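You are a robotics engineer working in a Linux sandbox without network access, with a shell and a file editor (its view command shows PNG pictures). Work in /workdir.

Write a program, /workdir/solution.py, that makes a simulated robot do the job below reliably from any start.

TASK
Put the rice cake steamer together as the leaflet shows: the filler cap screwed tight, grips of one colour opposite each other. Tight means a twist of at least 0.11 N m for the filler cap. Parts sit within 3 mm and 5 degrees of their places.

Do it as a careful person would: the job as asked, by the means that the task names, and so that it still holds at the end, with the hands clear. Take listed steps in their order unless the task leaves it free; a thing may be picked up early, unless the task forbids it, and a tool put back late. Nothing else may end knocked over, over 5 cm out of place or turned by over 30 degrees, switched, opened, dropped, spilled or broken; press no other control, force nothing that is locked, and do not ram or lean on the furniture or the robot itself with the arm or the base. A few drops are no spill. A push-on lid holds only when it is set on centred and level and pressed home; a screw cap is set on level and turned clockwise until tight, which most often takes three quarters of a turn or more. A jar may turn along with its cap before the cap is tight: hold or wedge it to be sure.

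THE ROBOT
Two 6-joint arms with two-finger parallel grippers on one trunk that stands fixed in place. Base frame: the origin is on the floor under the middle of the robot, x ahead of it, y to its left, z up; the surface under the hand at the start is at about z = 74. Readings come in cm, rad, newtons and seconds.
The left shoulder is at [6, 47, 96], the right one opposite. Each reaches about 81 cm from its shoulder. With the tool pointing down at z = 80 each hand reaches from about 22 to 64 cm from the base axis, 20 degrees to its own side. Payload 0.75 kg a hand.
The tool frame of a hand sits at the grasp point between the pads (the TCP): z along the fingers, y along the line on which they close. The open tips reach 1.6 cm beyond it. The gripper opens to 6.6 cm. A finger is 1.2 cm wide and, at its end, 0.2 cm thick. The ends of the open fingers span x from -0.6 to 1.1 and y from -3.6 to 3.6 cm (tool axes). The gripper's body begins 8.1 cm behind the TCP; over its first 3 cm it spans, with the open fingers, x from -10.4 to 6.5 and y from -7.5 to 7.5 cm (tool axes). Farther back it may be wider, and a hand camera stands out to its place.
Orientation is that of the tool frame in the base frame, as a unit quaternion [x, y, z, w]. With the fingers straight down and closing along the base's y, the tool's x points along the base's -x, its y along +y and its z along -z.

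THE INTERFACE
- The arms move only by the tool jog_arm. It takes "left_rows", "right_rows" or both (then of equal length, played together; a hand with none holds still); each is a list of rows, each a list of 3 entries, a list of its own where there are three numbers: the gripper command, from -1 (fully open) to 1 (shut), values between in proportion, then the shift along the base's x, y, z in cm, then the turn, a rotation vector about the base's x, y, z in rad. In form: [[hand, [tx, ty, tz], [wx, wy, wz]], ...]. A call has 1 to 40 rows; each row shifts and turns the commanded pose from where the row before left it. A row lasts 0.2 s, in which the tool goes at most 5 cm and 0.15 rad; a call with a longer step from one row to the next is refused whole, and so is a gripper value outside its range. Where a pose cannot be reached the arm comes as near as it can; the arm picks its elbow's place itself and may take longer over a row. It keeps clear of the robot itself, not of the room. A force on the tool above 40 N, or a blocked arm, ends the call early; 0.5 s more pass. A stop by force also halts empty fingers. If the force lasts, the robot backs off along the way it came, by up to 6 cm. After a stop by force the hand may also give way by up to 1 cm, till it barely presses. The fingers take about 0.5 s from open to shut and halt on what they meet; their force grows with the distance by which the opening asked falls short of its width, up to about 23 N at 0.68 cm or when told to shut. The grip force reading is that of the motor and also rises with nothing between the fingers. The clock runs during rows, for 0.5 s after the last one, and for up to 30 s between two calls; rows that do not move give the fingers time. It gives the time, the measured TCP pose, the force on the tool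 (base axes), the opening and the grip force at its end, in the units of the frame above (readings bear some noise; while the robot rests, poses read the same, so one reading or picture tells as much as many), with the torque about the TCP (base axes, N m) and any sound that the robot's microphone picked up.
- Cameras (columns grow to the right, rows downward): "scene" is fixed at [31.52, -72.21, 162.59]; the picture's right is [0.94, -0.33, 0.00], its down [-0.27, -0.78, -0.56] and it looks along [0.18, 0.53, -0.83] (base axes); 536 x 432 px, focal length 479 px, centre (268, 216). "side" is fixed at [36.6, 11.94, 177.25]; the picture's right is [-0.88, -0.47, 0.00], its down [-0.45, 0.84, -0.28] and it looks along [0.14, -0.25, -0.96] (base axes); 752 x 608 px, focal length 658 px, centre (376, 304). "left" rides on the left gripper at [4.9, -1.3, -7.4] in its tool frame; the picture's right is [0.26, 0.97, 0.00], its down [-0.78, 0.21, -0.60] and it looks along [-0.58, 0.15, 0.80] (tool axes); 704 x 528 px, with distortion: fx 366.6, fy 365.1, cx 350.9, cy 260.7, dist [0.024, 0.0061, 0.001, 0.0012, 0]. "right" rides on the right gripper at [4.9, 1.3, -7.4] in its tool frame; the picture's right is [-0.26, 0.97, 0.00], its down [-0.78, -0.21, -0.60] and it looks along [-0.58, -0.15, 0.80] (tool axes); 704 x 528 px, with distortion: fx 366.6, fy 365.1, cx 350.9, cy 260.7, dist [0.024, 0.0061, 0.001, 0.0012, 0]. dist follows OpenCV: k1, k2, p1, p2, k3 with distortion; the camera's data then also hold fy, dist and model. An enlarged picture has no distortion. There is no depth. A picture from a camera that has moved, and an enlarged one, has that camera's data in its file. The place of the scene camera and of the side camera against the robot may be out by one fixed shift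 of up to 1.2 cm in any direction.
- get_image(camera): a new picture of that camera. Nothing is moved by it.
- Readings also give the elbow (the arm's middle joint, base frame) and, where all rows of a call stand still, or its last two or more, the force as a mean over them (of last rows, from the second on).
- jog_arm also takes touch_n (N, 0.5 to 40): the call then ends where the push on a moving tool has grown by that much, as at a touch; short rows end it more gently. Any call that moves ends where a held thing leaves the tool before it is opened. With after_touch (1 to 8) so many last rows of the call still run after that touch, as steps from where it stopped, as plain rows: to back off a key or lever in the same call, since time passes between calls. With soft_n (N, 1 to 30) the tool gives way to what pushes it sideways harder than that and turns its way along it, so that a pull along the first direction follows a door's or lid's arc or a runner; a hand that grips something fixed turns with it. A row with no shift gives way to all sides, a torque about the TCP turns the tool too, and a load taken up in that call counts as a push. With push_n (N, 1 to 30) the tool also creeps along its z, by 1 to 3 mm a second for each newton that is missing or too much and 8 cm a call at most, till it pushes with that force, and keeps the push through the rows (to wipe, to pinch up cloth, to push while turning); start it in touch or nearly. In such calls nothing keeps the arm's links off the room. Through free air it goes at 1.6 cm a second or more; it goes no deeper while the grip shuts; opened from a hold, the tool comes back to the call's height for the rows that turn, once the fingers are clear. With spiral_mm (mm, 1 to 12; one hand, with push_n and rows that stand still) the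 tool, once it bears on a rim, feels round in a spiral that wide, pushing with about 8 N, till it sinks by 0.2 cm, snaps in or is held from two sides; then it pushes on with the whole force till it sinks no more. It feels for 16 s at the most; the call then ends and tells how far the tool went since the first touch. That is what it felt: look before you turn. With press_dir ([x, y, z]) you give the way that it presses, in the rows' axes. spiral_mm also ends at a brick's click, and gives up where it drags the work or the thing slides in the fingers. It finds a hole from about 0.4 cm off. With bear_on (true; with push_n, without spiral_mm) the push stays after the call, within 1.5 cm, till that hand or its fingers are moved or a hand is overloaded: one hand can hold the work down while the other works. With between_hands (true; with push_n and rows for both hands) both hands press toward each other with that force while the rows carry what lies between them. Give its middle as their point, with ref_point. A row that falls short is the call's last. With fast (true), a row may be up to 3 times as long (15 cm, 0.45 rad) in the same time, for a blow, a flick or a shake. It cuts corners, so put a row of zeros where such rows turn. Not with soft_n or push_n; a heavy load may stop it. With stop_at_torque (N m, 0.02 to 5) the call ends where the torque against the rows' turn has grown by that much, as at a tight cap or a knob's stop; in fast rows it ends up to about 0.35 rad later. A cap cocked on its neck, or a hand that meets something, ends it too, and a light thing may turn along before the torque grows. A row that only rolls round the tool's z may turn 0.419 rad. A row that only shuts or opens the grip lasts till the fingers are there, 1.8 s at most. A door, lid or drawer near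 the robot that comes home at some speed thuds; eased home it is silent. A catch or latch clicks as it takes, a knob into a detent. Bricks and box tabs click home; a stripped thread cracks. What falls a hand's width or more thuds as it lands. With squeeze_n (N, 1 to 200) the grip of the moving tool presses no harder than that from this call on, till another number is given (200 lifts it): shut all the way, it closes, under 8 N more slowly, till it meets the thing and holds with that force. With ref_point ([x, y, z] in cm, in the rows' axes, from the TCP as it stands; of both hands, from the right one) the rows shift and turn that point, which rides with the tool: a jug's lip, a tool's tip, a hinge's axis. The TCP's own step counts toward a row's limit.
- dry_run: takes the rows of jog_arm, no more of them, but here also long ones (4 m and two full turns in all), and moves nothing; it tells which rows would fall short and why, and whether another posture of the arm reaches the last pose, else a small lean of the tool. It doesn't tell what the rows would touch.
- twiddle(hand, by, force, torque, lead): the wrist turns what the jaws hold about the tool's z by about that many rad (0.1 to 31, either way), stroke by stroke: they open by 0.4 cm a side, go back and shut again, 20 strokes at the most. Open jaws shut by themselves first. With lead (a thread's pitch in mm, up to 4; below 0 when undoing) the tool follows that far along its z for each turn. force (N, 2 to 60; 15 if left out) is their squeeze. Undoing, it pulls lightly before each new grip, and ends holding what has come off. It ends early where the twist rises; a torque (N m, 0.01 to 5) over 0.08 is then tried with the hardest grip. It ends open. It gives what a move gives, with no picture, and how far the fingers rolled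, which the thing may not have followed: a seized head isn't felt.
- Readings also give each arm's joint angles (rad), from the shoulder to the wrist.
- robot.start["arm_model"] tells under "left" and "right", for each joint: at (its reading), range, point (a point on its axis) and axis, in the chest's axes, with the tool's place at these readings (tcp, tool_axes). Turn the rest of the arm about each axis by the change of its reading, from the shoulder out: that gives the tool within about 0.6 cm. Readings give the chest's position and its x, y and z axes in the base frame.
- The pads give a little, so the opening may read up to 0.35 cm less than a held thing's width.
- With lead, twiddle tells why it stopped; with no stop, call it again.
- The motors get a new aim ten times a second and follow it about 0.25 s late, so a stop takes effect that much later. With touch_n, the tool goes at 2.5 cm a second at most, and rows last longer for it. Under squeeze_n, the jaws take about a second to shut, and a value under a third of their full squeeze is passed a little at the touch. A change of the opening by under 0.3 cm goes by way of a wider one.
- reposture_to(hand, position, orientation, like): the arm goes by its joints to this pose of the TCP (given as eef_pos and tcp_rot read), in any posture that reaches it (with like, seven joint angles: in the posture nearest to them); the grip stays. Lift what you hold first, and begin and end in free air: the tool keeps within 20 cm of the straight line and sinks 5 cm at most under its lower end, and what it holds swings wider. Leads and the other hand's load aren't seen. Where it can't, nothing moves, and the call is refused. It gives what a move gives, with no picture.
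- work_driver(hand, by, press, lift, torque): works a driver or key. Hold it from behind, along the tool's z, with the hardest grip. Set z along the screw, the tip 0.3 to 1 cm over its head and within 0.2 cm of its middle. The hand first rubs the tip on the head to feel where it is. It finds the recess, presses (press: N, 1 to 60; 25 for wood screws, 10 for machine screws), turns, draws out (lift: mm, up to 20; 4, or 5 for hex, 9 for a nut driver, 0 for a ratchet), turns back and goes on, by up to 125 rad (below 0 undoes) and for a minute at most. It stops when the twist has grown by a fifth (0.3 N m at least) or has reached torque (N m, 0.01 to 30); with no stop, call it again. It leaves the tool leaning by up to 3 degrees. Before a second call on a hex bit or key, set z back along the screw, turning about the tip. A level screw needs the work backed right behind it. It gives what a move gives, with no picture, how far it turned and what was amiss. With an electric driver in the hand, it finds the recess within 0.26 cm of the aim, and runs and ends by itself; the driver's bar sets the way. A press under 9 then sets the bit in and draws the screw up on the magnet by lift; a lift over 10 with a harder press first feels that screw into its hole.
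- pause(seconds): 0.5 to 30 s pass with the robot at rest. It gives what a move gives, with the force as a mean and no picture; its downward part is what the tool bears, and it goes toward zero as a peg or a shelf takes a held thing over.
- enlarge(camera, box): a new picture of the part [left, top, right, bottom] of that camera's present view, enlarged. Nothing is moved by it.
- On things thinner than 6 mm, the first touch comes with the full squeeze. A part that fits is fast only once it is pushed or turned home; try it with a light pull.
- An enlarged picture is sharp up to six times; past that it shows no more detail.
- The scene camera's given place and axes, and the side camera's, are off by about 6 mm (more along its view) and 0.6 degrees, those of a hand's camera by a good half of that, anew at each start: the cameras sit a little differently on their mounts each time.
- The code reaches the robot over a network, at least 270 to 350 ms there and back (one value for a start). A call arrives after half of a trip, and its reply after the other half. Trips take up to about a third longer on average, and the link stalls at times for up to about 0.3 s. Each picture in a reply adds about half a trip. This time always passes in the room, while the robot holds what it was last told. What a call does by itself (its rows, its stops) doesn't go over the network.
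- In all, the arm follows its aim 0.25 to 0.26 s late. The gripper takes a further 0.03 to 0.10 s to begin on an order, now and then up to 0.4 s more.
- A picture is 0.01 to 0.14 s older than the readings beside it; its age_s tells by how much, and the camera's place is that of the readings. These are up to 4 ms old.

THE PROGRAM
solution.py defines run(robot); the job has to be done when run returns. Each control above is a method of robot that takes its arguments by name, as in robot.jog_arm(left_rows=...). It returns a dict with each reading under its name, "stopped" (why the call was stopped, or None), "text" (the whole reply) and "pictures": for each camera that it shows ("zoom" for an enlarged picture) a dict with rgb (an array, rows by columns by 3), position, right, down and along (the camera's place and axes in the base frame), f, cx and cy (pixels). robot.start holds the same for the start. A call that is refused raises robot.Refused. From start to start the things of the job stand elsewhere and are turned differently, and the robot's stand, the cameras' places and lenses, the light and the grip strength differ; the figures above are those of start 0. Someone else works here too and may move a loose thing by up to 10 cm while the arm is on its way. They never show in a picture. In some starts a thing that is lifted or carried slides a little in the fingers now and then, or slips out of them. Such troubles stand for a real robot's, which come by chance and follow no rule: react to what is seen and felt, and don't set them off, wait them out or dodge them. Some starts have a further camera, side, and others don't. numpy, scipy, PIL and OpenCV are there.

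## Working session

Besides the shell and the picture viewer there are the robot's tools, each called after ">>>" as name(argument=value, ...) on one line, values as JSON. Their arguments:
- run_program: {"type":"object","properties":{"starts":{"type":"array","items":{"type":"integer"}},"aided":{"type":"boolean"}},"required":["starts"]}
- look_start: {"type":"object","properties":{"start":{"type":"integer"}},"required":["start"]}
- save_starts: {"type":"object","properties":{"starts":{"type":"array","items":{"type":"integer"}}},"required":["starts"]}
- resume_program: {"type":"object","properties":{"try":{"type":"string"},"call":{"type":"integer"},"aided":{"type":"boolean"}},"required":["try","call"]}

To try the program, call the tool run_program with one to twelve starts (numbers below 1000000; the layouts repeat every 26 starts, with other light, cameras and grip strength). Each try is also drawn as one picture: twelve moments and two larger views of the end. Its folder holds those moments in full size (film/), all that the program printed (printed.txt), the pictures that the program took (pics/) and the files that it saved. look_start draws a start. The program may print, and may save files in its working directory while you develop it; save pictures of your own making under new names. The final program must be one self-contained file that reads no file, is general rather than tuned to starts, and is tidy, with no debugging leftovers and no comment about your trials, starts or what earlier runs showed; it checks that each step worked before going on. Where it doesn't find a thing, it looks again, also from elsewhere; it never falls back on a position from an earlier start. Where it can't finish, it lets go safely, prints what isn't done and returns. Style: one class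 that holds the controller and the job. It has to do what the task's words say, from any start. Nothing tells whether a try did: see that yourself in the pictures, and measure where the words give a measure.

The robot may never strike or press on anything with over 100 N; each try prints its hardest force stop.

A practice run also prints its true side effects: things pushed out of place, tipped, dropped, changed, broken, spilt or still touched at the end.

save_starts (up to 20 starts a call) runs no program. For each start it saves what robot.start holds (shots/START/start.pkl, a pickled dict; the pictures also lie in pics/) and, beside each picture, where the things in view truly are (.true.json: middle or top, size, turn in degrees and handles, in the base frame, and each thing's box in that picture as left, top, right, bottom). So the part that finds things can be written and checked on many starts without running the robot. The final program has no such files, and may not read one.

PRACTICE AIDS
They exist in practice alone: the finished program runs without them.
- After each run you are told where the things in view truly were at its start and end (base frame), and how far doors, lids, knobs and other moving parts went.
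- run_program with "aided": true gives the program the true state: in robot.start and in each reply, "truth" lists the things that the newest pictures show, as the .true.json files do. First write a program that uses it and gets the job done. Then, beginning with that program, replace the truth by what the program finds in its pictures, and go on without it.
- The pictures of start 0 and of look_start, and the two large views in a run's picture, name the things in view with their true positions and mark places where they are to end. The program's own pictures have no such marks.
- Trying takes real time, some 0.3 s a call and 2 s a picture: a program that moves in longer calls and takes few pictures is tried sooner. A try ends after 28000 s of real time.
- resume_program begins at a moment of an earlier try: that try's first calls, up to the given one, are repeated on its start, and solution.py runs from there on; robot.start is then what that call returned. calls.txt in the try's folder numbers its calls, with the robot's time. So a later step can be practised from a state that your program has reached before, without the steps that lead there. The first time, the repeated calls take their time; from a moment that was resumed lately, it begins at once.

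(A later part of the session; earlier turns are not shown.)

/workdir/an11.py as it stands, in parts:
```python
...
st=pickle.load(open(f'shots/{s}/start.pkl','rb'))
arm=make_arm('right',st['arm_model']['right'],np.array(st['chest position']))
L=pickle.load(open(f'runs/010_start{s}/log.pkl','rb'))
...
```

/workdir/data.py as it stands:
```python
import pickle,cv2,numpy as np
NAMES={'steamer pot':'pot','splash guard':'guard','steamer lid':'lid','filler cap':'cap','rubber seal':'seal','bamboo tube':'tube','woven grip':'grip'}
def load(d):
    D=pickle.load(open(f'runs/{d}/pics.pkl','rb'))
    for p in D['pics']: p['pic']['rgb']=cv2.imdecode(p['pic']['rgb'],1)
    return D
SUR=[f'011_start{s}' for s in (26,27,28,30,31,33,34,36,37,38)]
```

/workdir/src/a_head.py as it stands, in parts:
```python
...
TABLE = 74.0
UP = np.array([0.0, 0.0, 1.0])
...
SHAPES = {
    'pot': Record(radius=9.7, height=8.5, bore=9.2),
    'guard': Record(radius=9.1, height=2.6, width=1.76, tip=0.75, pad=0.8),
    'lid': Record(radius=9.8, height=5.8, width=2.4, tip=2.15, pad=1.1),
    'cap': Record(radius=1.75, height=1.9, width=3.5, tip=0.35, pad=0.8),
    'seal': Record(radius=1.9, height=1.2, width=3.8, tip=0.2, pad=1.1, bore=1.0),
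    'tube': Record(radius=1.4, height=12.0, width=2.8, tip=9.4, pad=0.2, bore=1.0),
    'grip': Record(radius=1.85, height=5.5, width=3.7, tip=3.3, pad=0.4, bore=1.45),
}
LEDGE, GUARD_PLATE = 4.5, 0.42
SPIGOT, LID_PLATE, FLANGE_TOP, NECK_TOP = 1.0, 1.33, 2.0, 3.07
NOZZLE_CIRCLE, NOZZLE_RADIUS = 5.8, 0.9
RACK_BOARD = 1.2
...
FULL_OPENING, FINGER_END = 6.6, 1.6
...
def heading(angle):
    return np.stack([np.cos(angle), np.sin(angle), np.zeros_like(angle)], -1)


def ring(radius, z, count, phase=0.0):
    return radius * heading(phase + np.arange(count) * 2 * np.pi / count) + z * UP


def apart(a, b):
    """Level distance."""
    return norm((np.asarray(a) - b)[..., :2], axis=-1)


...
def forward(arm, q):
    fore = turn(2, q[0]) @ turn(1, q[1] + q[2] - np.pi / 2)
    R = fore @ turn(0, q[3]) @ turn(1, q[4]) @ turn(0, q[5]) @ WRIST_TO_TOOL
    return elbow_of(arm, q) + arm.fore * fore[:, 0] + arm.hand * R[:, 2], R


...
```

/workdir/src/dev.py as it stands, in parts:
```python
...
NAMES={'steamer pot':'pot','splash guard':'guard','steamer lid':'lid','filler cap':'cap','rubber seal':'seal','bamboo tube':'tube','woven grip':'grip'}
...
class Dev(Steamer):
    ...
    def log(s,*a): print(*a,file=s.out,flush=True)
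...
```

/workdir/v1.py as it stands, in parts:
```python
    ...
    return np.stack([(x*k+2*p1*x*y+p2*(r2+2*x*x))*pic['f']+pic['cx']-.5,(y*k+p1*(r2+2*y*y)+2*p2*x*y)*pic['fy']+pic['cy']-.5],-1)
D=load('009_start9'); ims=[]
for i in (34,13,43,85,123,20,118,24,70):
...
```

View /workdir/tmp/m1.png

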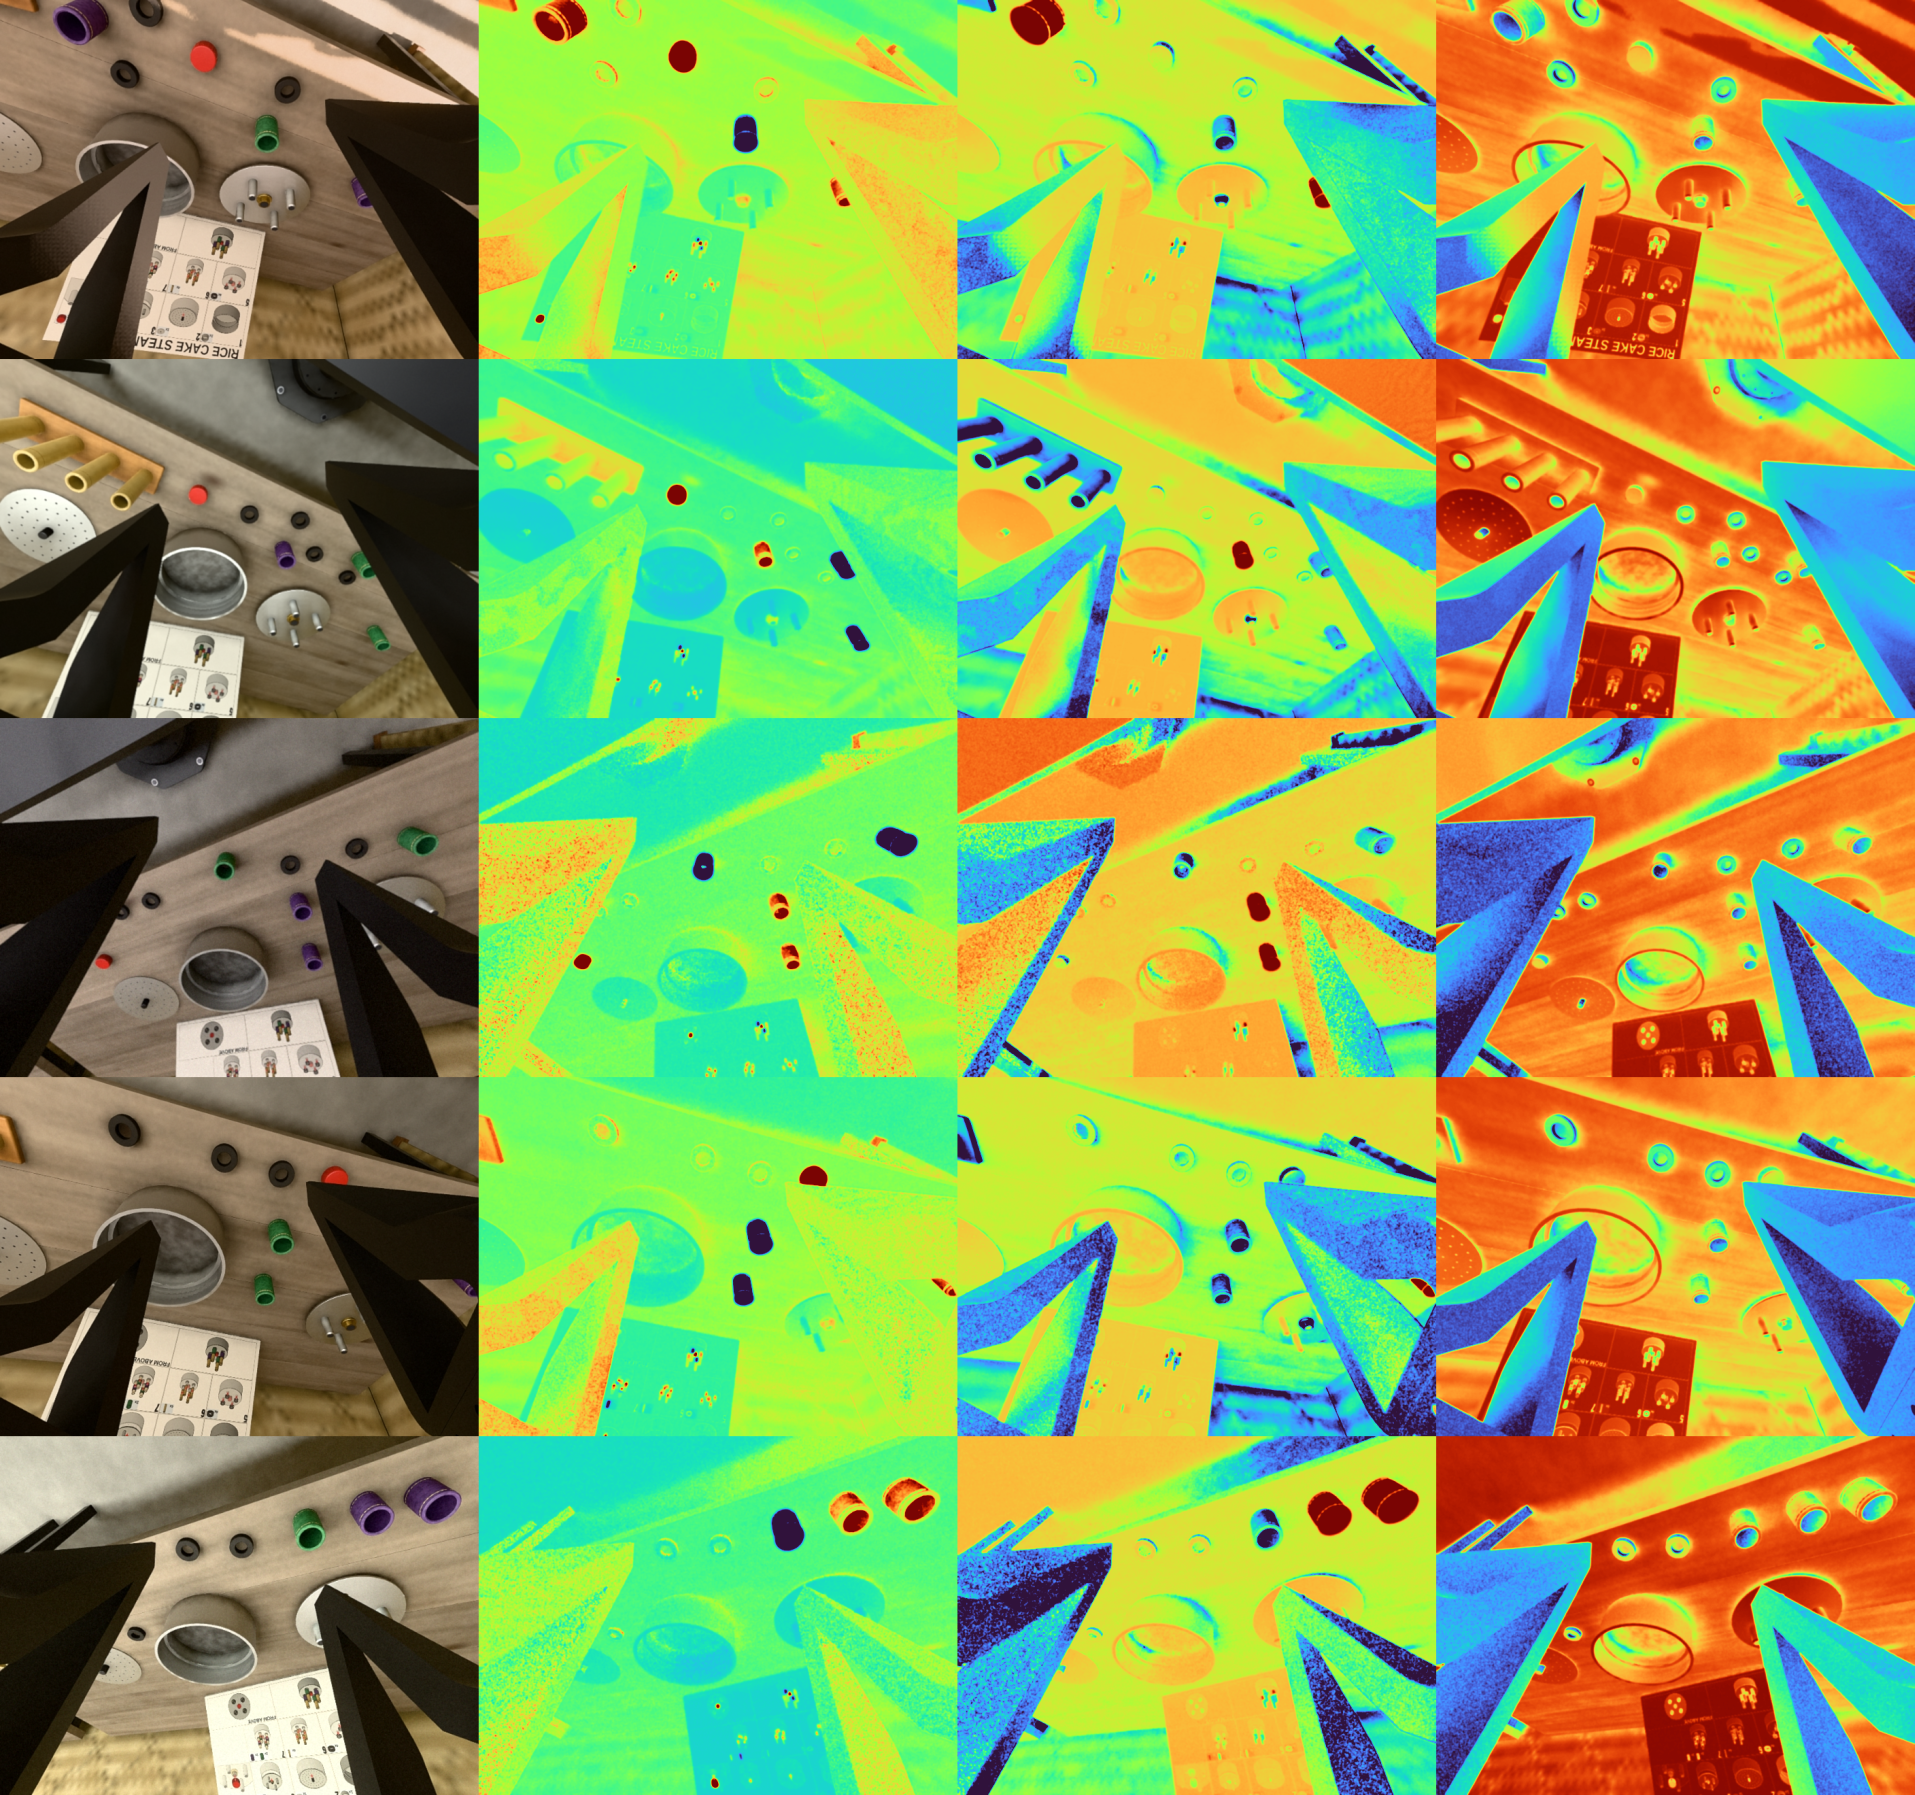

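```bash
cd /workdir; cat > v3.py <<'E'
from data import *
np.set_printoptions(precision=2,suppress=True,linewidth=220)
for d in SUR[:10]+['009_start9']:
    D=load(d); out=[]
    for p in D['pics'][:200:1 if len(D['pics'])<50 else 6]:
        pic=p['pic']; R=np.array([pic['right'],pic['down'],pic['along']]).T; C=np.array(pic['position'])
        U,V=np.meshgrid(np.arange(0,704,4),np.arange(0,150,4)); U=np.r_[U.ravel(),np.tile(np.arange(260,440,4),60)]; V=np.r_[V.ravel(),np.repeat(np.arange(150,390,4),45)]
        r=np.c_[(U-pic['cx'])/pic['f'],(V-pic['cy'])/pic['f'],np.ones(len(U))]@R.T; P=C+r*((74-C[2])/r[:,2:])
        ok=(P[:,0]>42)&(P[:,0]<72)&(abs(P[:,1])<45)
        if ok.sum()<1500: continue
        c=np.median(np.log(pic['rgb'][V[ok],U[ok]]+8.)@np.array([[1,0,1/3],[-1,-1,1/3],[0,1,1/3]]),0); out.append((p['hand'],c))
    for h in('left','right'):
        c=np.array([c for k,c in out if k==h]); print(d,h,len(c),'med',np.median(c,0),'u',c[:,0],'g',np.exp(c[:,2]).astype(int))
E
python v3.py
```

```text
011_start26 left 12 med [ 0.21 -0.23  4.76] u [0.21 0.21 0.2  0.2  0.2  0.22 0.21 0.21 0.21 0.2  0.21 0.18] g [106 117 122 118 127 114 120 124 100 113 116 112]
011_start26 right 13 med [ 0.19 -0.21  4.81] u [0.19 0.19 0.21 0.19 0.19 0.19 0.19 0.19 0.19 0.19 0.19 0.18 0.19] g [109 129 119 131 125 116 118 126 123 104 129 130 115]
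011_start27 left 12 med [ 0.15 -0.21  4.8 ] u [0.15 0.16 0.15 0.15 0.15 0.15 0.15 0.15 0.16 0.15 0.15 0.14] g [140 122 140 120 124 120 116 127 121 126 116 119]
011_start27 right 13 med [ 0.1  -0.2   4.77] u [0.1  0.1  0.1  0.1  0.1  0.09 0.1  0.1  0.1  0.1  0.1  0.1  0.1 ] g [117 123 112 120 120 108 113 110 118 114 125 121 132]
011_start28 left 12 med [ 0.14 -0.19  4.71] u [0.13 0.15 0.13 0.13 0.13 0.14 0.14 0.14 0.14 0.13 0.14 0.12] g [120  91 123 113 115 109 103 106 102  98 113 126]
011_start28 right 16 med [ 0.14 -0.19  4.78] u [0.14 0.14 0.14 0.14 0.13 0.14 0.14 0.13 0.14 0.14 0.14 0.14 0.13 0.12 0.13 0.02] g [117 125 114 118 124 127 112 120 116 125  96 101 139 139 109 166]
011_start30 left 12 med [ 0.14 -0.15  4.76] u [0.14 0.14 0.13 0.14 0.13 0.14 0.14 0.13 0.13 0.14 0.14 0.15] g [113 120 133 121 130  99 112 131 109 100 106 120]
011_start30 right 16 med [ 0.11 -0.12  4.84] u [0.11 0.11 0.12 0.11 0.1  0.11 0.11 0.12 0.11 0.11 0.1  0.1  0.1  0.1  0.1  0.1 ] g [124 128 126 114 138 127 126 108 117 104 127 133 137 102 122 139]
011_start31 left 12 med [ 0.09 -0.17  4.45] u [0.08 0.1  0.07 0.09 0.08 0.1  0.11 0.1  0.11 0.1  0.09 0.08] g [ 95  81 104  86  97  84  80  90  81  77  81  91]
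011_start31 right 16 med [ 0.18 -0.19  4.67] u [0.18 0.19 0.19 0.16 0.18 0.18 0.17 0.19 0.18 0.18 0.18 0.18 0.05 0.19 0.18 0.11] g [ 88 106 110 104 111 103  98  85 108  80 114 105 166 100 116 112]
011_start33 left 12 med [ 0.13 -0.23  4.7 ] u [0.13 0.13 0.12 0.12 0.12 0.13 0.13 0.13 0.13 0.13 0.12 0.12] g [103 118 124 126 109 113 101 105  95  99 112 111]
011_start33 right 13 med [ 0.15 -0.23  4.8 ] u [0.15 0.16 0.15 0.16 0.15 0.14 0.15 0.16 0.15 0.15 0.16 0.16 0.16] g [103 131 134 125 125 105 121 115 107 119 126 129 119]
011_start34 left 12 med [ 0.15 -0.2   4.83] u [0.15 0.16 0.14 0.15 0.15 0.16 0.15 0.15 0.16 0.16 0.16 0.15] g [128 118 144 126 117 101 130 141 125 116 119 129]
011_start34 right 16 med [ 0.16 -0.2   4.91] u [0.16 0.15 0.16 0.16 0.15 0.16 0.16 0.16 0.17 0.16 0.16 0.16 0.16 0.15 0.16 0.15] g [138 148 154 154 157 132 129 144 115 131 137 130 131 103 135 140]
011_start36 left 12 med [ 0.16 -0.2   4.78] u [0.16 0.17 0.15 0.16 0.16 0.17 0.17 0.16 0.17 0.16 0.16 0.15] g [125 118 119 133 136 124 115 110 106 120 113 110]
011_start36 right 16 med [ 0.12 -0.19  4.76] u [0.12 0.12 0.13 0.   0.12 0.04 0.04 0.13 0.12 0.12 0.12 0.12 0.01 0.11 0.12 0.02] g [ 92 116 114 188 134 116 117  99  96  91 132 122 173 108 129 178]
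011_start37 left 12 med [ 0.11 -0.21  4.96] u [0.11 0.11 0.11 0.1  0.11 0.11 0.12 0.11 0.11 0.11 0.1  0.09] g [150 140 139 144 147 140 120 144 127 140 161 174]
011_start37 right 16 med [ 0.14 -0.21  4.94] u [0.14 0.14 0.14 0.13 0.14 0.14 0.13 0.14 0.14 0.14 0.13 0.14 0.06 0.07 0.13 0.06] g [123 145 138 145 145 131 138 105 127 126 138 140 161 163 141 163]
011_start38 left 12 med [ 0.16 -0.21  4.87] u [0.16 0.16 0.16 0.16 0.16 0.16 0.16 0.16 0.17 0.17 0.16 0.16] g [130 129 137 146 134 124 134 130 124 115 126 142]
011_start38 right 13 med [ 0.19 -0.21  4.87] u [0.18 0.19 0.19 0.19 0.18 0.18 0.19 0.19 0.18 0.19 0.19 0.22 0.18] g [115 125 127 135 139 130 128 134 139 110 150 121 147]
009_start9 left 6 med [ 0.13 -0.19  4.91] u [0.12 0.02 0.13 0.12 0.14 0.14] g [142 200 136 117 136 126]
009_start9 right 23 med [ 0.15 -0.21  4.98] u [0.18 0.13 0.06 0.06 0.   0.19 0.06 0.06 0.19 0.22 0.08 0.08 0.09 0.19 0.19 0.19 0.17 0.15 0.18 0.09 0.14 0.19 0.19] g [144 151 176 216 257 149 225 226 130  82 127 203 185 148 133 123 139 130 130 165 127 129 117]
```

```bash
cd /workdir; cat > src/b_vision.py <<'E'


# ---------------------------------------------------------------- seeing

def ramp(value, low, high):
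    return np.clip((value - low) / (high - low), 0, 1)


# Each cue is a function of log(red/green), log(blue/green) and log brightness, with the
# table's colour taken as grey. It falls by 1 or more across a clear edge of its kind.
CUES = {
    'red': lambda u, v, light: ramp(u - np.maximum(v, 0), 0.3, 0.6),
    'green': lambda u, v, light: ramp(-u, 0.25, 0.5),
    'purple': lambda u, v, light: ramp(v, 0.4, 0.7),
    'yellow': lambda u, v, light: ramp(v, -0.1, -0.3) * ramp(abs(u + 0.03), 0.2, 0.12),
    'brass': lambda u, v, light: ramp(v, -0.05, -0.3),
    'metal': lambda u, v, light: ramp(v - u, 0.04, 0.18) * ramp(abs(u + v), 0.35, 0.2),
    'dark': lambda u, v, light: -light / 0.55,
    'bright': lambda u, v, light: light / 0.25,
}


def cue(name, colour):
    red, green, blue = np.moveaxis(np.log(colour[..., :3] + 8), -1, 0)
    return CUES[name](red - green, blue - green, (red + green + blue) / 3)


def marks_of(thing, detail=True):
    """What shows of a thing, as (cue, radius, low, high, centres) in its own frame.

    A mark is the outline of a cylinder, of a hole (radius below 0) or of a flat disc.
    """
    shape, middle = SHAPES[thing.kind], np.zeros((1, 3))
    radius, top = shape.radius, shape.height
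    if thing.kind == 'pot':
        marks = [('bright', radius, top, top), ('dark', shape.bore, top, top), ('metal', radius, top, top)]
    elif thing.kind == 'guard':
        marks = [('metal', radius, GUARD_PLATE, GUARD_PLATE), ('dark', shape.width / 2, GUARD_PLATE, top)]
        if detail:
            dots = np.vstack([ring(r, 0, count) for r, count in GUARD_DOTS])
            marks.append(('dark', DOT_RADIUS, GUARD_PLATE, GUARD_PLATE, dots))
    elif thing.kind == 'lid':
        marks = [('metal', radius, LID_PLATE, LID_PLATE)]
        if not thing.capped:
            marks += [('dark', NECK_BORE, NECK_TOP, NECK_TOP), ('brass', FLANGE_RADIUS, LID_PLATE, FLANGE_TOP)]
        if detail:
            marks.append(('dark', SHAPES['nozzle'].bore, top, top, ring(NOZZLE_CIRCLE, 0, 4)))
    elif thing.kind in ('nozzle', 'neck'):
        marks = [('dark', shape.bore, top, top)]
    elif thing.kind == 'cap':
        marks = [('red', radius, 0, top)]
    elif thing.kind == 'seal':
        marks = [('dark', radius, 0, top), ('dark', -shape.bore, 0, top)]
    elif thing.kind == 'tube':
        marks = [('dark', shape.bore, top, top), ('yellow', radius, 0, top), ('bright', radius, top, top)]
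    else:
        marks = [(thing.colour, radius, 0, top), ('dark', shape.bore, top, top)]
    return [(*mark, middle)[:5] for mark in marks]


def contour(mark, eye, density):
    """Samples of a mark as seen from each eye (thing's frame): point, outward, along, shows."""
    _, radius, low, high, centres = mark
    sign, radius = np.sign(radius), abs(radius)
    count = int(np.clip(density * np.sqrt(radius), 4, 4 * density))
    out = np.tile(ring(1.0, 0, count, 0.1), (len(centres), 1))
    rim = np.repeat(centres, count, 0) + radius * out
    sight = eye[:, None] - rim
    facing = sign * (sight * out).sum(-1) > 0
    if low == high:
        parts = [(rim + high * UP, out, np.cross(UP, out), sight[..., 2] > high + 0.15 * norm(sight, axis=-1))]
    else:
        parts = []
        for z, other, way in ((high, low, 1), (low, high, -1)):
            shows = facing != (way * (sight[..., 2] - z) > 0)
            if sign < 0:
                through = rim + sight * ((other - z) / (sight[..., 2:] - z + 1e-6))
                shows &= apart(through, centres[0]) < radius
            parts.append((rim + z * UP, (sign * out + way * UP) / 2 ** 0.5, np.cross(UP, out), shows))
        if sign > 0 and high - low > radius:
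            levels = np.linspace(low, high, int(density * np.sqrt(high - low) / 4) + 2)[1:-1]
            distance = np.hypot(eye[:, :1], eye[:, 1:2])
            spread = np.arccos(np.minimum(radius / (distance + 1e-6), 1)) * np.repeat([-1, 1], len(levels))
            side = heading(np.arctan2(eye[:, 1:2], eye[:, :1]) + spread)
            parts.append((radius * side + np.tile(levels, 2)[:, None] * UP, side, UP, distance + 0 * spread > radius))
    vectors = [np.concatenate([np.broadcast_to(part[k], part[3].shape + (3,)) for part in parts], 1)
               for k in range(3)]
    return *vectors, np.concatenate([part[3] for part in parts], 1)


def project(view, points):
    x = (points - view.eye) @ view.axes
    depth = np.maximum(x[..., 2], 0.2)
    x, y = np.clip(x[..., 0] / depth, -3, 3), np.clip(x[..., 1] / depth, -3, 3)
    k1, k2, p1, p2, _ = view.dist
    r2 = x * x + y * y
    k = 1 + r2 * (abs(k1) * np.sign(k1) + k2 * np.minimum(r2, 2))
    return np.stack([x * k + 2 * p1 * x * y + p2 * (r2 + 2 * x * x),
                     y * k + 2 * p2 * x * y + p1 * (r2 + 2 * y * y)], -1) * view.focal + view.centre


def colours(view, pixels):
    """Balanced red, green and blue at rows of pixels, and last whether the view is clear there."""
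    found = cv2.remap(view.image, pixels.astype(np.float32), None, cv2.INTER_LINEAR)
    return found * np.float32([*view.arm.balance, 1])


def cover(view, points, margin):
    """Marks the outline of a convex body, given in pixels, as not clear."""
    hull = cv2.convexHull(np.clip(points, -9000, 9000).astype(np.int32))
    hidden = cv2.fillConvexPoly(np.zeros(view.image.shape[:2], np.uint8), hull, 1)
    view.image[cv2.polylines(hidden, [hull], True, 1, 2 * margin) > 0, 3] = 0


def make_view(arm, picture, q, opening):
    rgb = cv2.GaussianBlur(np.float32(picture['rgb']), (0, 0), 0.6)
    view = Record(
        arm=arm, q=q, image=np.dstack([rgb, np.ones(rgb.shape[:2], np.float32)]),
        focal=np.array([picture['f'], picture.get('fy', picture['f'])]),
        centre=np.array([picture['cx'], picture['cy']]) - 0.5, dist=picture.get('dist', np.zeros(5)))
    view.eye, view.axes = arm.mount
    for side in (-1, 1):
        tip, root = (project(view, np.array([(x, side * (opening / 2 + y), FINGER_END - back)
                                             for x in (-0.55, 0.55 + 0.3 * back) for y in (0, 0.25 + 0.5 * back)]))
                     for back in (0, 5))
        cover(view, np.vstack([tip, tip + 8 * (root - tip)]), 7)
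    place_camera(view, *forward(arm, q + arm.offsets), arm.mount)
    return view


def place_camera(view, p, R, mount):
    view.eye, view.axes = p + R @ mount[0], R @ mount[1]


def blocked(points, eye, solids):
    """Which points an upright cylinder (x, y, bore, radius, top) hides from the eye."""
    hidden = np.zeros(points.shape[:-1], bool)
    sight = eye - points
    level = (sight[..., :2] ** 2).sum(-1) + 1e-9
    for x, y, bore, radius, top in solids:
        to = np.array([x, y]) - points[..., :2]
        middle = (to * sight[..., :2]).sum(-1) / level
        half = middle ** 2 - ((to ** 2).sum(-1) - radius ** 2) / level
        enter, leave = middle - np.sqrt(abs(half)), middle + np.sqrt(abs(half))
        share = np.where(enter > 0, enter, leave if bore > 0 else 0)
        hidden |= (half > 0) & (leave > 0) & (share < 1) & (points[..., 2] + share * sight[..., 2] < top - 0.1)
    return hidden


def match(view, marks, places, axes, reach, density=12, solids=()):
    """For each pose of a thing, how well its marks fit the picture, and how much of them is in view.

    The picture is compared at reach inside and outside each edge.
    """
    axes = np.broadcast_to(axes, places.shape + (3,))
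    eye = np.einsum('hi,hij->hj', view.eye - places, axes)
    total, seen, whole = np.zeros((3, len(places)))
    for mark in marks:
        point, out, _, shows = contour(mark, eye, density)
        step = min(reach, 0.6 * abs(mark[1]), 0.25 if mark[0] == 'bright' else reach)
        inner, outer = (places[:, None] + (point + way * step * out) @ axes.swapaxes(1, 2) for way in (-1, 1))
        inside, outside = colours(view, project(view, inner)), colours(view, project(view, outer))
        clear = shows & (inside[..., 3] + outside[..., 3] > 1.99) & ~blocked(outer, view.eye, solids)
        weight = 1 / np.sqrt(shows.sum(1) + 1.0)
        total += weight * (clear * np.clip(cue(mark[0], inside) - cue(mark[0], outside), -0.3, 1)).sum(1)
        seen += weight * clear.sum(1)
        whole += weight * shows.sum(1)
    return total / (seen + 1e-6), seen / (whole + 1e-6)


def edges(view, marks, p, axes, span, solids=()):
    """Looks across each sample of the marks for its edge, up to span pixels off.

    Gives the samples (thing's frame), their normals and edge pixels, and which were found.
    """
    steps = np.arange(-span - 3, span + 3.1, 0.5)
    found = []
    for mark in marks:
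        point, out, along, shows = (part[0] for part in contour(mark, ((view.eye - p) @ axes)[None], 30))
        point, out, along = point[shows], out[shows], along[shows]
        if not len(point):
            continue
        at, outward, ahead = (project(view, p + (point + 0.02 * way) @ axes.T) for way in (0, out, along))
        normal = (ahead - at)[:, ::-1] * [1, -1]
        normal *= (np.sign(((outward - at) * normal).sum(1)) / (norm(normal, axis=1) + 1e-9))[:, None]
        profile = colours(view, at[:, None] + steps[:, None] * normal[:, None])
        value, slope = cue(mark[0], profile), norm(profile[:, 2:, :3] - profile[:, :-2, :3], axis=-1)
        fall = np.clip(value[:, :-8] - value[:, 8:], 0, 1)[:, 1:-1]
        peak = (slope[:, 4:-4] >= slope[:, 3:-5]) & (slope[:, 4:-4] > slope[:, 5:-3])
        merit = peak * (fall > 0.3) * fall * np.sqrt(slope[:, 4:-4]) / (1 + (steps[5:-5] / span) ** 2)
        rows, best = np.arange(len(at)), merit.argmax(1) + 4
        before, top, after = (slope[rows, best + k] for k in (-1, 0, 1))
        offset = steps[best + 1] + 0.25 * np.clip((after - before) / (2 * top - before - after + 1e-6), -1, 1)
        clear = (profile[:, len(steps) // 2 - 6:len(steps) // 2 + 7, 3].min(1) > 0.99)
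        clear &= ~blocked(p + (point + 0.1 * out) @ axes.T, view.eye, solids)
        hit = (merit.max(1) > 0) & (profile[rows, best + 4, 3] > 0.99)
        found.append((point[clear], normal[clear], (at + offset[:, None] * normal)[clear], hit[clear]))
    return [np.concatenate(part) for part in zip(*found)] or [np.zeros((0, k)) for k in (3, 2, 2)] + [np.zeros(0, bool)]


def nudge(p, axes, change, frame, pivot):
    """Poses shifted by change[..., :3] and turned by change[..., 3:] about the pivot, in the frame's axes."""
    turned = Rotation.from_rotvec(change[..., 3:] @ frame.T).as_matrix()
    return pivot + turned @ (p - pivot) + change[..., :3] @ frame.T, turned @ axes


def fit(view, marks, p, axes, spread, frame=np.eye(3), pivot=None, solids=(), spans=(6, 3, 2)):
    """Draws a pose onto the edges in the picture. spread: how far each shift and turn may go.

    The result has the pose, the share of the edges in view that agree, and their count.
    """
    pivot, free = p if pivot is None else pivot, np.flatnonzero(spread)
    scale, x = np.eye(6)[free] * spread, np.zeros(len(free))
    for span in spans:
        point, normal, pixel, hit = edges(view, marks, *nudge(p, axes, x @ scale, frame, pivot), span, solids)

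        def misses(x):
            place, turned = nudge(p, axes, x @ scale, frame, pivot)
            return ((project(view, place + point @ turned.T) - pixel) * normal).sum(1)[hit]

        if hit.sum() < 8:
            return Record(p=p, axes=axes, share=0.0, count=0)
        for _ in range(4):
            miss = misses(x)
            slope = np.array([misses(x + 1e-3 * unit) - miss for unit in np.eye(len(x))]) / 1e-3
            weight = 1 / (1 + (miss / (0.25 * span)) ** 2)
            x = x - np.linalg.solve((slope * weight) @ slope.T + np.eye(len(x)), slope @ (weight * miss) + x)
    good = (abs(misses(x)) < 1.2).sum()
    place, turned = nudge(p, axes, x @ scale, frame, pivot)
    return Record(p=place, axes=turned, share=good / len(hit), count=good)


def level_grid(low, high, step, z):
    x, y = np.meshgrid(np.arange(low[0], high[0], step), np.arange(low[1], high[1], step))
    return np.c_[x.ravel(), y.ravel(), np.full(x.size, z)]


def detect(view, thing, places, least=0.5):
    """Where among the places (a fine level grid) something like the thing stands upright, best first."""
    marks = marks_of(thing, detail=False)
    name, radius, _, top, centres = marks[0]
    places = places[(colours(view, project(view, places + top * UP)[:, None] [:32000])[:, 0, 3] >= 0)] if False else places
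    kept = []
    for first in range(0, len(places), 20000):
        part = places[first:first + 20000]
        score, seen = match(view, [(name, radius, top, top, centres)], part, np.eye(3), 0.35, 3)
        kept.append(part[(score > 0.3) & (seen > 0.45)])
    places = np.vstack(kept)[:30000]
    if not len(places):
        return []
    score, seen = match(view, marks, places, np.eye(3), 0.3)
    score, found = score * ramp(seen, 0.2, 0.6), []
    while score.max() > least and len(found) < 8:
        found.append(Record(p=places[score.argmax()], score=score.max(), seen=seen[score.argmax()]))
        score[apart(places, found[-1].p) < 1.5 * SHAPES[thing.kind].radius] = 0
    return found
E
python - <<'E'
s=open('/workdir/src/a_head.py').read()
s=s.replace("""pad=0.4, bore=1.45),
}""","""pad=0.4, bore=1.45),
    'nozzle': Record(radius=0.9, height=4.47, bore=0.6),
    'neck': Record(radius=1.2, height=1.74, bore=0.935),
}""")
s=s.replace("NOZZLE_CIRCLE, NOZZLE_RADIUS = 5.8, 0.9","NOZZLE_CIRCLE, NOZZLE_RADIUS, FLANGE_RADIUS, NECK_BORE = 5.8, 0.9, 1.7, 0.935\nGUARD_DOTS, DOT_RADIUS = ((2.8, 8), (5.0, 16), (7.2, 24)), 0.17")
open('/workdir/src/a_head.py','w').write(s)
s=open('/workdir/src/b_vision.py').read()
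s=s.replace("    places = places[(colours(view, project(view, places + top * UP)[:, None] [:32000])[:, 0, 3] >= 0)] if False else places\n","")
s=s.replace("abs(k1) * np.sign(k1)","k1")
open('/workdir/src/b_vision.py','w').write(s)
E
cat > vt.py <<'E'
exec(open('src/a_head.py').read()+open('src/b_vision.py').read()); from data import *
import time,sys
np.set_printoptions(precision=2,suppress=True,linewidth=220)
def arms_of(D):
    A={k:Record(**v) for k,v in D['arms'].items()}
    for a in A.values(): a.balance=np.ones(3)
    return A
def balance(arm,views):
    G=level_grid((42,-45),(72,45),1.0,TABLE)[None]; arm.balance=np.ones(3)
    c=np.vstack([colours(v,project(v,G))[0] for v in views]); c=np.log(c[c[:,3]>.99,:3]+1)
    arm.balance=np.exp(np.median(c.mean(1,keepdims=True)-c,0))
def truths(p):
    return [Record(kind=NAMES[t['name']],c=np.array(t['centre']),p=np.r_[t['centre'][:2],t['foot_top_z'][0]],yaw=np.radians(t['yaw']),tilt=t['tilt']) for t in p['truth']]
KINDS=[Record(kind=k,colour=c,capped=False) for k,c in(('cap',0),('seal',0),('grip','green'),('grip','purple'),('tube',0),('pot',0),('guard',0),('lid',0))]
def draw(im,view,marks,p,axes,col=(0,255,0)):
    for m in marks:
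        P,_,_,s=contour(m,((view.eye-p)@axes)[None],30)
        for u in project(view,p+P[0][s[0]]@axes.T): cv2.circle(im,tuple(np.round(u).astype(int)),0,col,-1)
E
cat > v4.py <<'E'
exec(open('vt.py').read())
d=sys.argv[1]; D=load(d); A=arms_of(D); S=[p for p in D['pics'] if p['tag']=='survey']
V=[make_view(A[p['hand']],p['pic'],p['q'],6.6) for p in S]
for a in A.values(): balance(a,[v for v in V if v.arm is a])
T={}
for p in S:
    for t in truths(p): T[(t.kind,*np.round(t.p[:2]))]=t
ims=[]
for i,(p,v) in enumerate(zip(S,V)):
    t0=time.time(); im=p['pic']['rgb'].copy(); im[v.image[...,3]<1]//=2; out=[]
    for k in KINDS:
        G=level_grid((26,-80),(84,66),.35 if k.kind not in('guard','lid') else .5,TABLE+1.2*(k.kind=='tube')); G=G[apart(G,v.eye)<62]
        for f in detect(v,k,G,.4):
            dd=min(apart(t.p,f.p) for t in T.values() if t.kind==k.kind); out.append(f'{k.kind[:2]}{f.score:.2f}/{dd:.0f}')
            draw(im,v,marks_of(k,False),f.p,np.eye(3),(0,255,255) if dd<5 else (255,0,255))
    print(i,'%.1fs'%(time.time()-t0),*out); ims.append(im)
cv2.imwrite('tmp/m1.png',cv2.resize(np.vstack([np.hstack([ims[j] for j in r]) for r in((0,1,2),(5,7,8),(10,11,17))]),None,fx=.9,fy=.9,interpolation=cv2.INTER_AREA)[...,::-1])
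E
python v4.py 011_start26
```

```text
0 0.8s ca1.00/3 se0.84/1 se0.81/2 se0.76/3 se0.68/3 se0.66/7 se0.60/11 se0.58/26 se0.58/12 gr0.80/2 gr0.74/1 gr0.70/3 li0.60/2
1 0.8s se0.82/2 se0.81/2 se0.65/10 se0.54/9 se0.50/11 se0.49/27 se0.46/18 se0.46/29 gr0.84/3 gr0.80/1 gr0.71/2 li0.47/4
2 0.6s se0.51/18 se0.48/28 gr0.71/2 gu0.50/54 li0.47/4
3 0.6s se0.58/10 gr0.81/2
4 0.6s
5 0.6s se0.60/27 se0.58/10 se0.44/22 gr0.81/1
6 0.7s se0.63/18 se0.61/27 gr0.77/2
7 0.8s ca0.98/2 se0.85/2 se0.76/1 se0.75/1 se0.70/26 se0.61/7 se0.58/17 se0.54/9 se0.49/9 gr0.96/1 gr0.86/2 gr0.78/3 gr0.78/1 tu0.44/20 po0.66/2 li0.58/1
8 0.8s se0.79/2 se0.77/1 se0.57/26 se0.53/9 se0.52/11 se0.51/20 se0.40/6 gr0.93/2 gr0.85/2 gr0.72/1 po0.41/2 li0.63/1
9 0.7s ca0.93/5 se0.87/4 se0.84/4 se0.82/3 se0.74/5 se0.54/19 se0.54/26 se0.48/7 se0.47/19 gr0.78/2 gr0.72/5 gr0.61/6 gr0.57/4 tu0.70/7 tu0.56/6 gu0.47/53
10 0.8s ca0.98/3 se0.85/4 se0.69/3 se0.67/5 se0.64/4 se0.49/23 se0.48/22 se0.46/30 se0.45/37 gr0.86/2 gr0.69/4 gr0.44/2 tu0.69/6 tu0.68/6 tu0.67/5 tu0.57/4 po0.46/4 gu0.48/55 li0.44/2
11 0.7s se0.73/3 se0.64/4 se0.41/33 gr0.68/3 tu0.67/4 tu0.62/4 tu0.62/4 tu0.61/3 po0.43/2 gu0.48/5
12 0.7s se0.90/5 se0.56/6 se0.56/5 gr0.76/5 tu0.60/3 tu0.58/3 tu0.52/3 gu0.65/2
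13 0.6s se0.42/12 tu0.59/4
14 0.6s tu0.66/2
15 0.7s se0.75/6 se0.74/4 se0.57/4 se0.40/28 gr0.77/4 po0.48/2 gu0.69/3
16 0.8s se0.52/54 se0.50/36 se0.48/23 se0.47/56 se0.45/29 se0.43/16 se0.42/55 tu0.80/4 tu0.54/3 tu0.47/3 po0.56/2
17 0.9s ca1.00/3 se0.66/5 se0.66/3 se0.59/3 se0.55/3 se0.55/23 se0.54/2 se0.45/27 se0.43/14 gr0.90/1 gr0.84/3 gr0.81/3 po0.63/2 gu0.48/55 li0.43/1
18 0.8s ca0.99/4 se0.84/4 se0.80/3 se0.79/5 se0.59/39 se0.49/10 se0.47/16 se0.47/21 se0.43/7 gr0.82/3 gr0.81/5 po0.45/6 gu0.50/53
```

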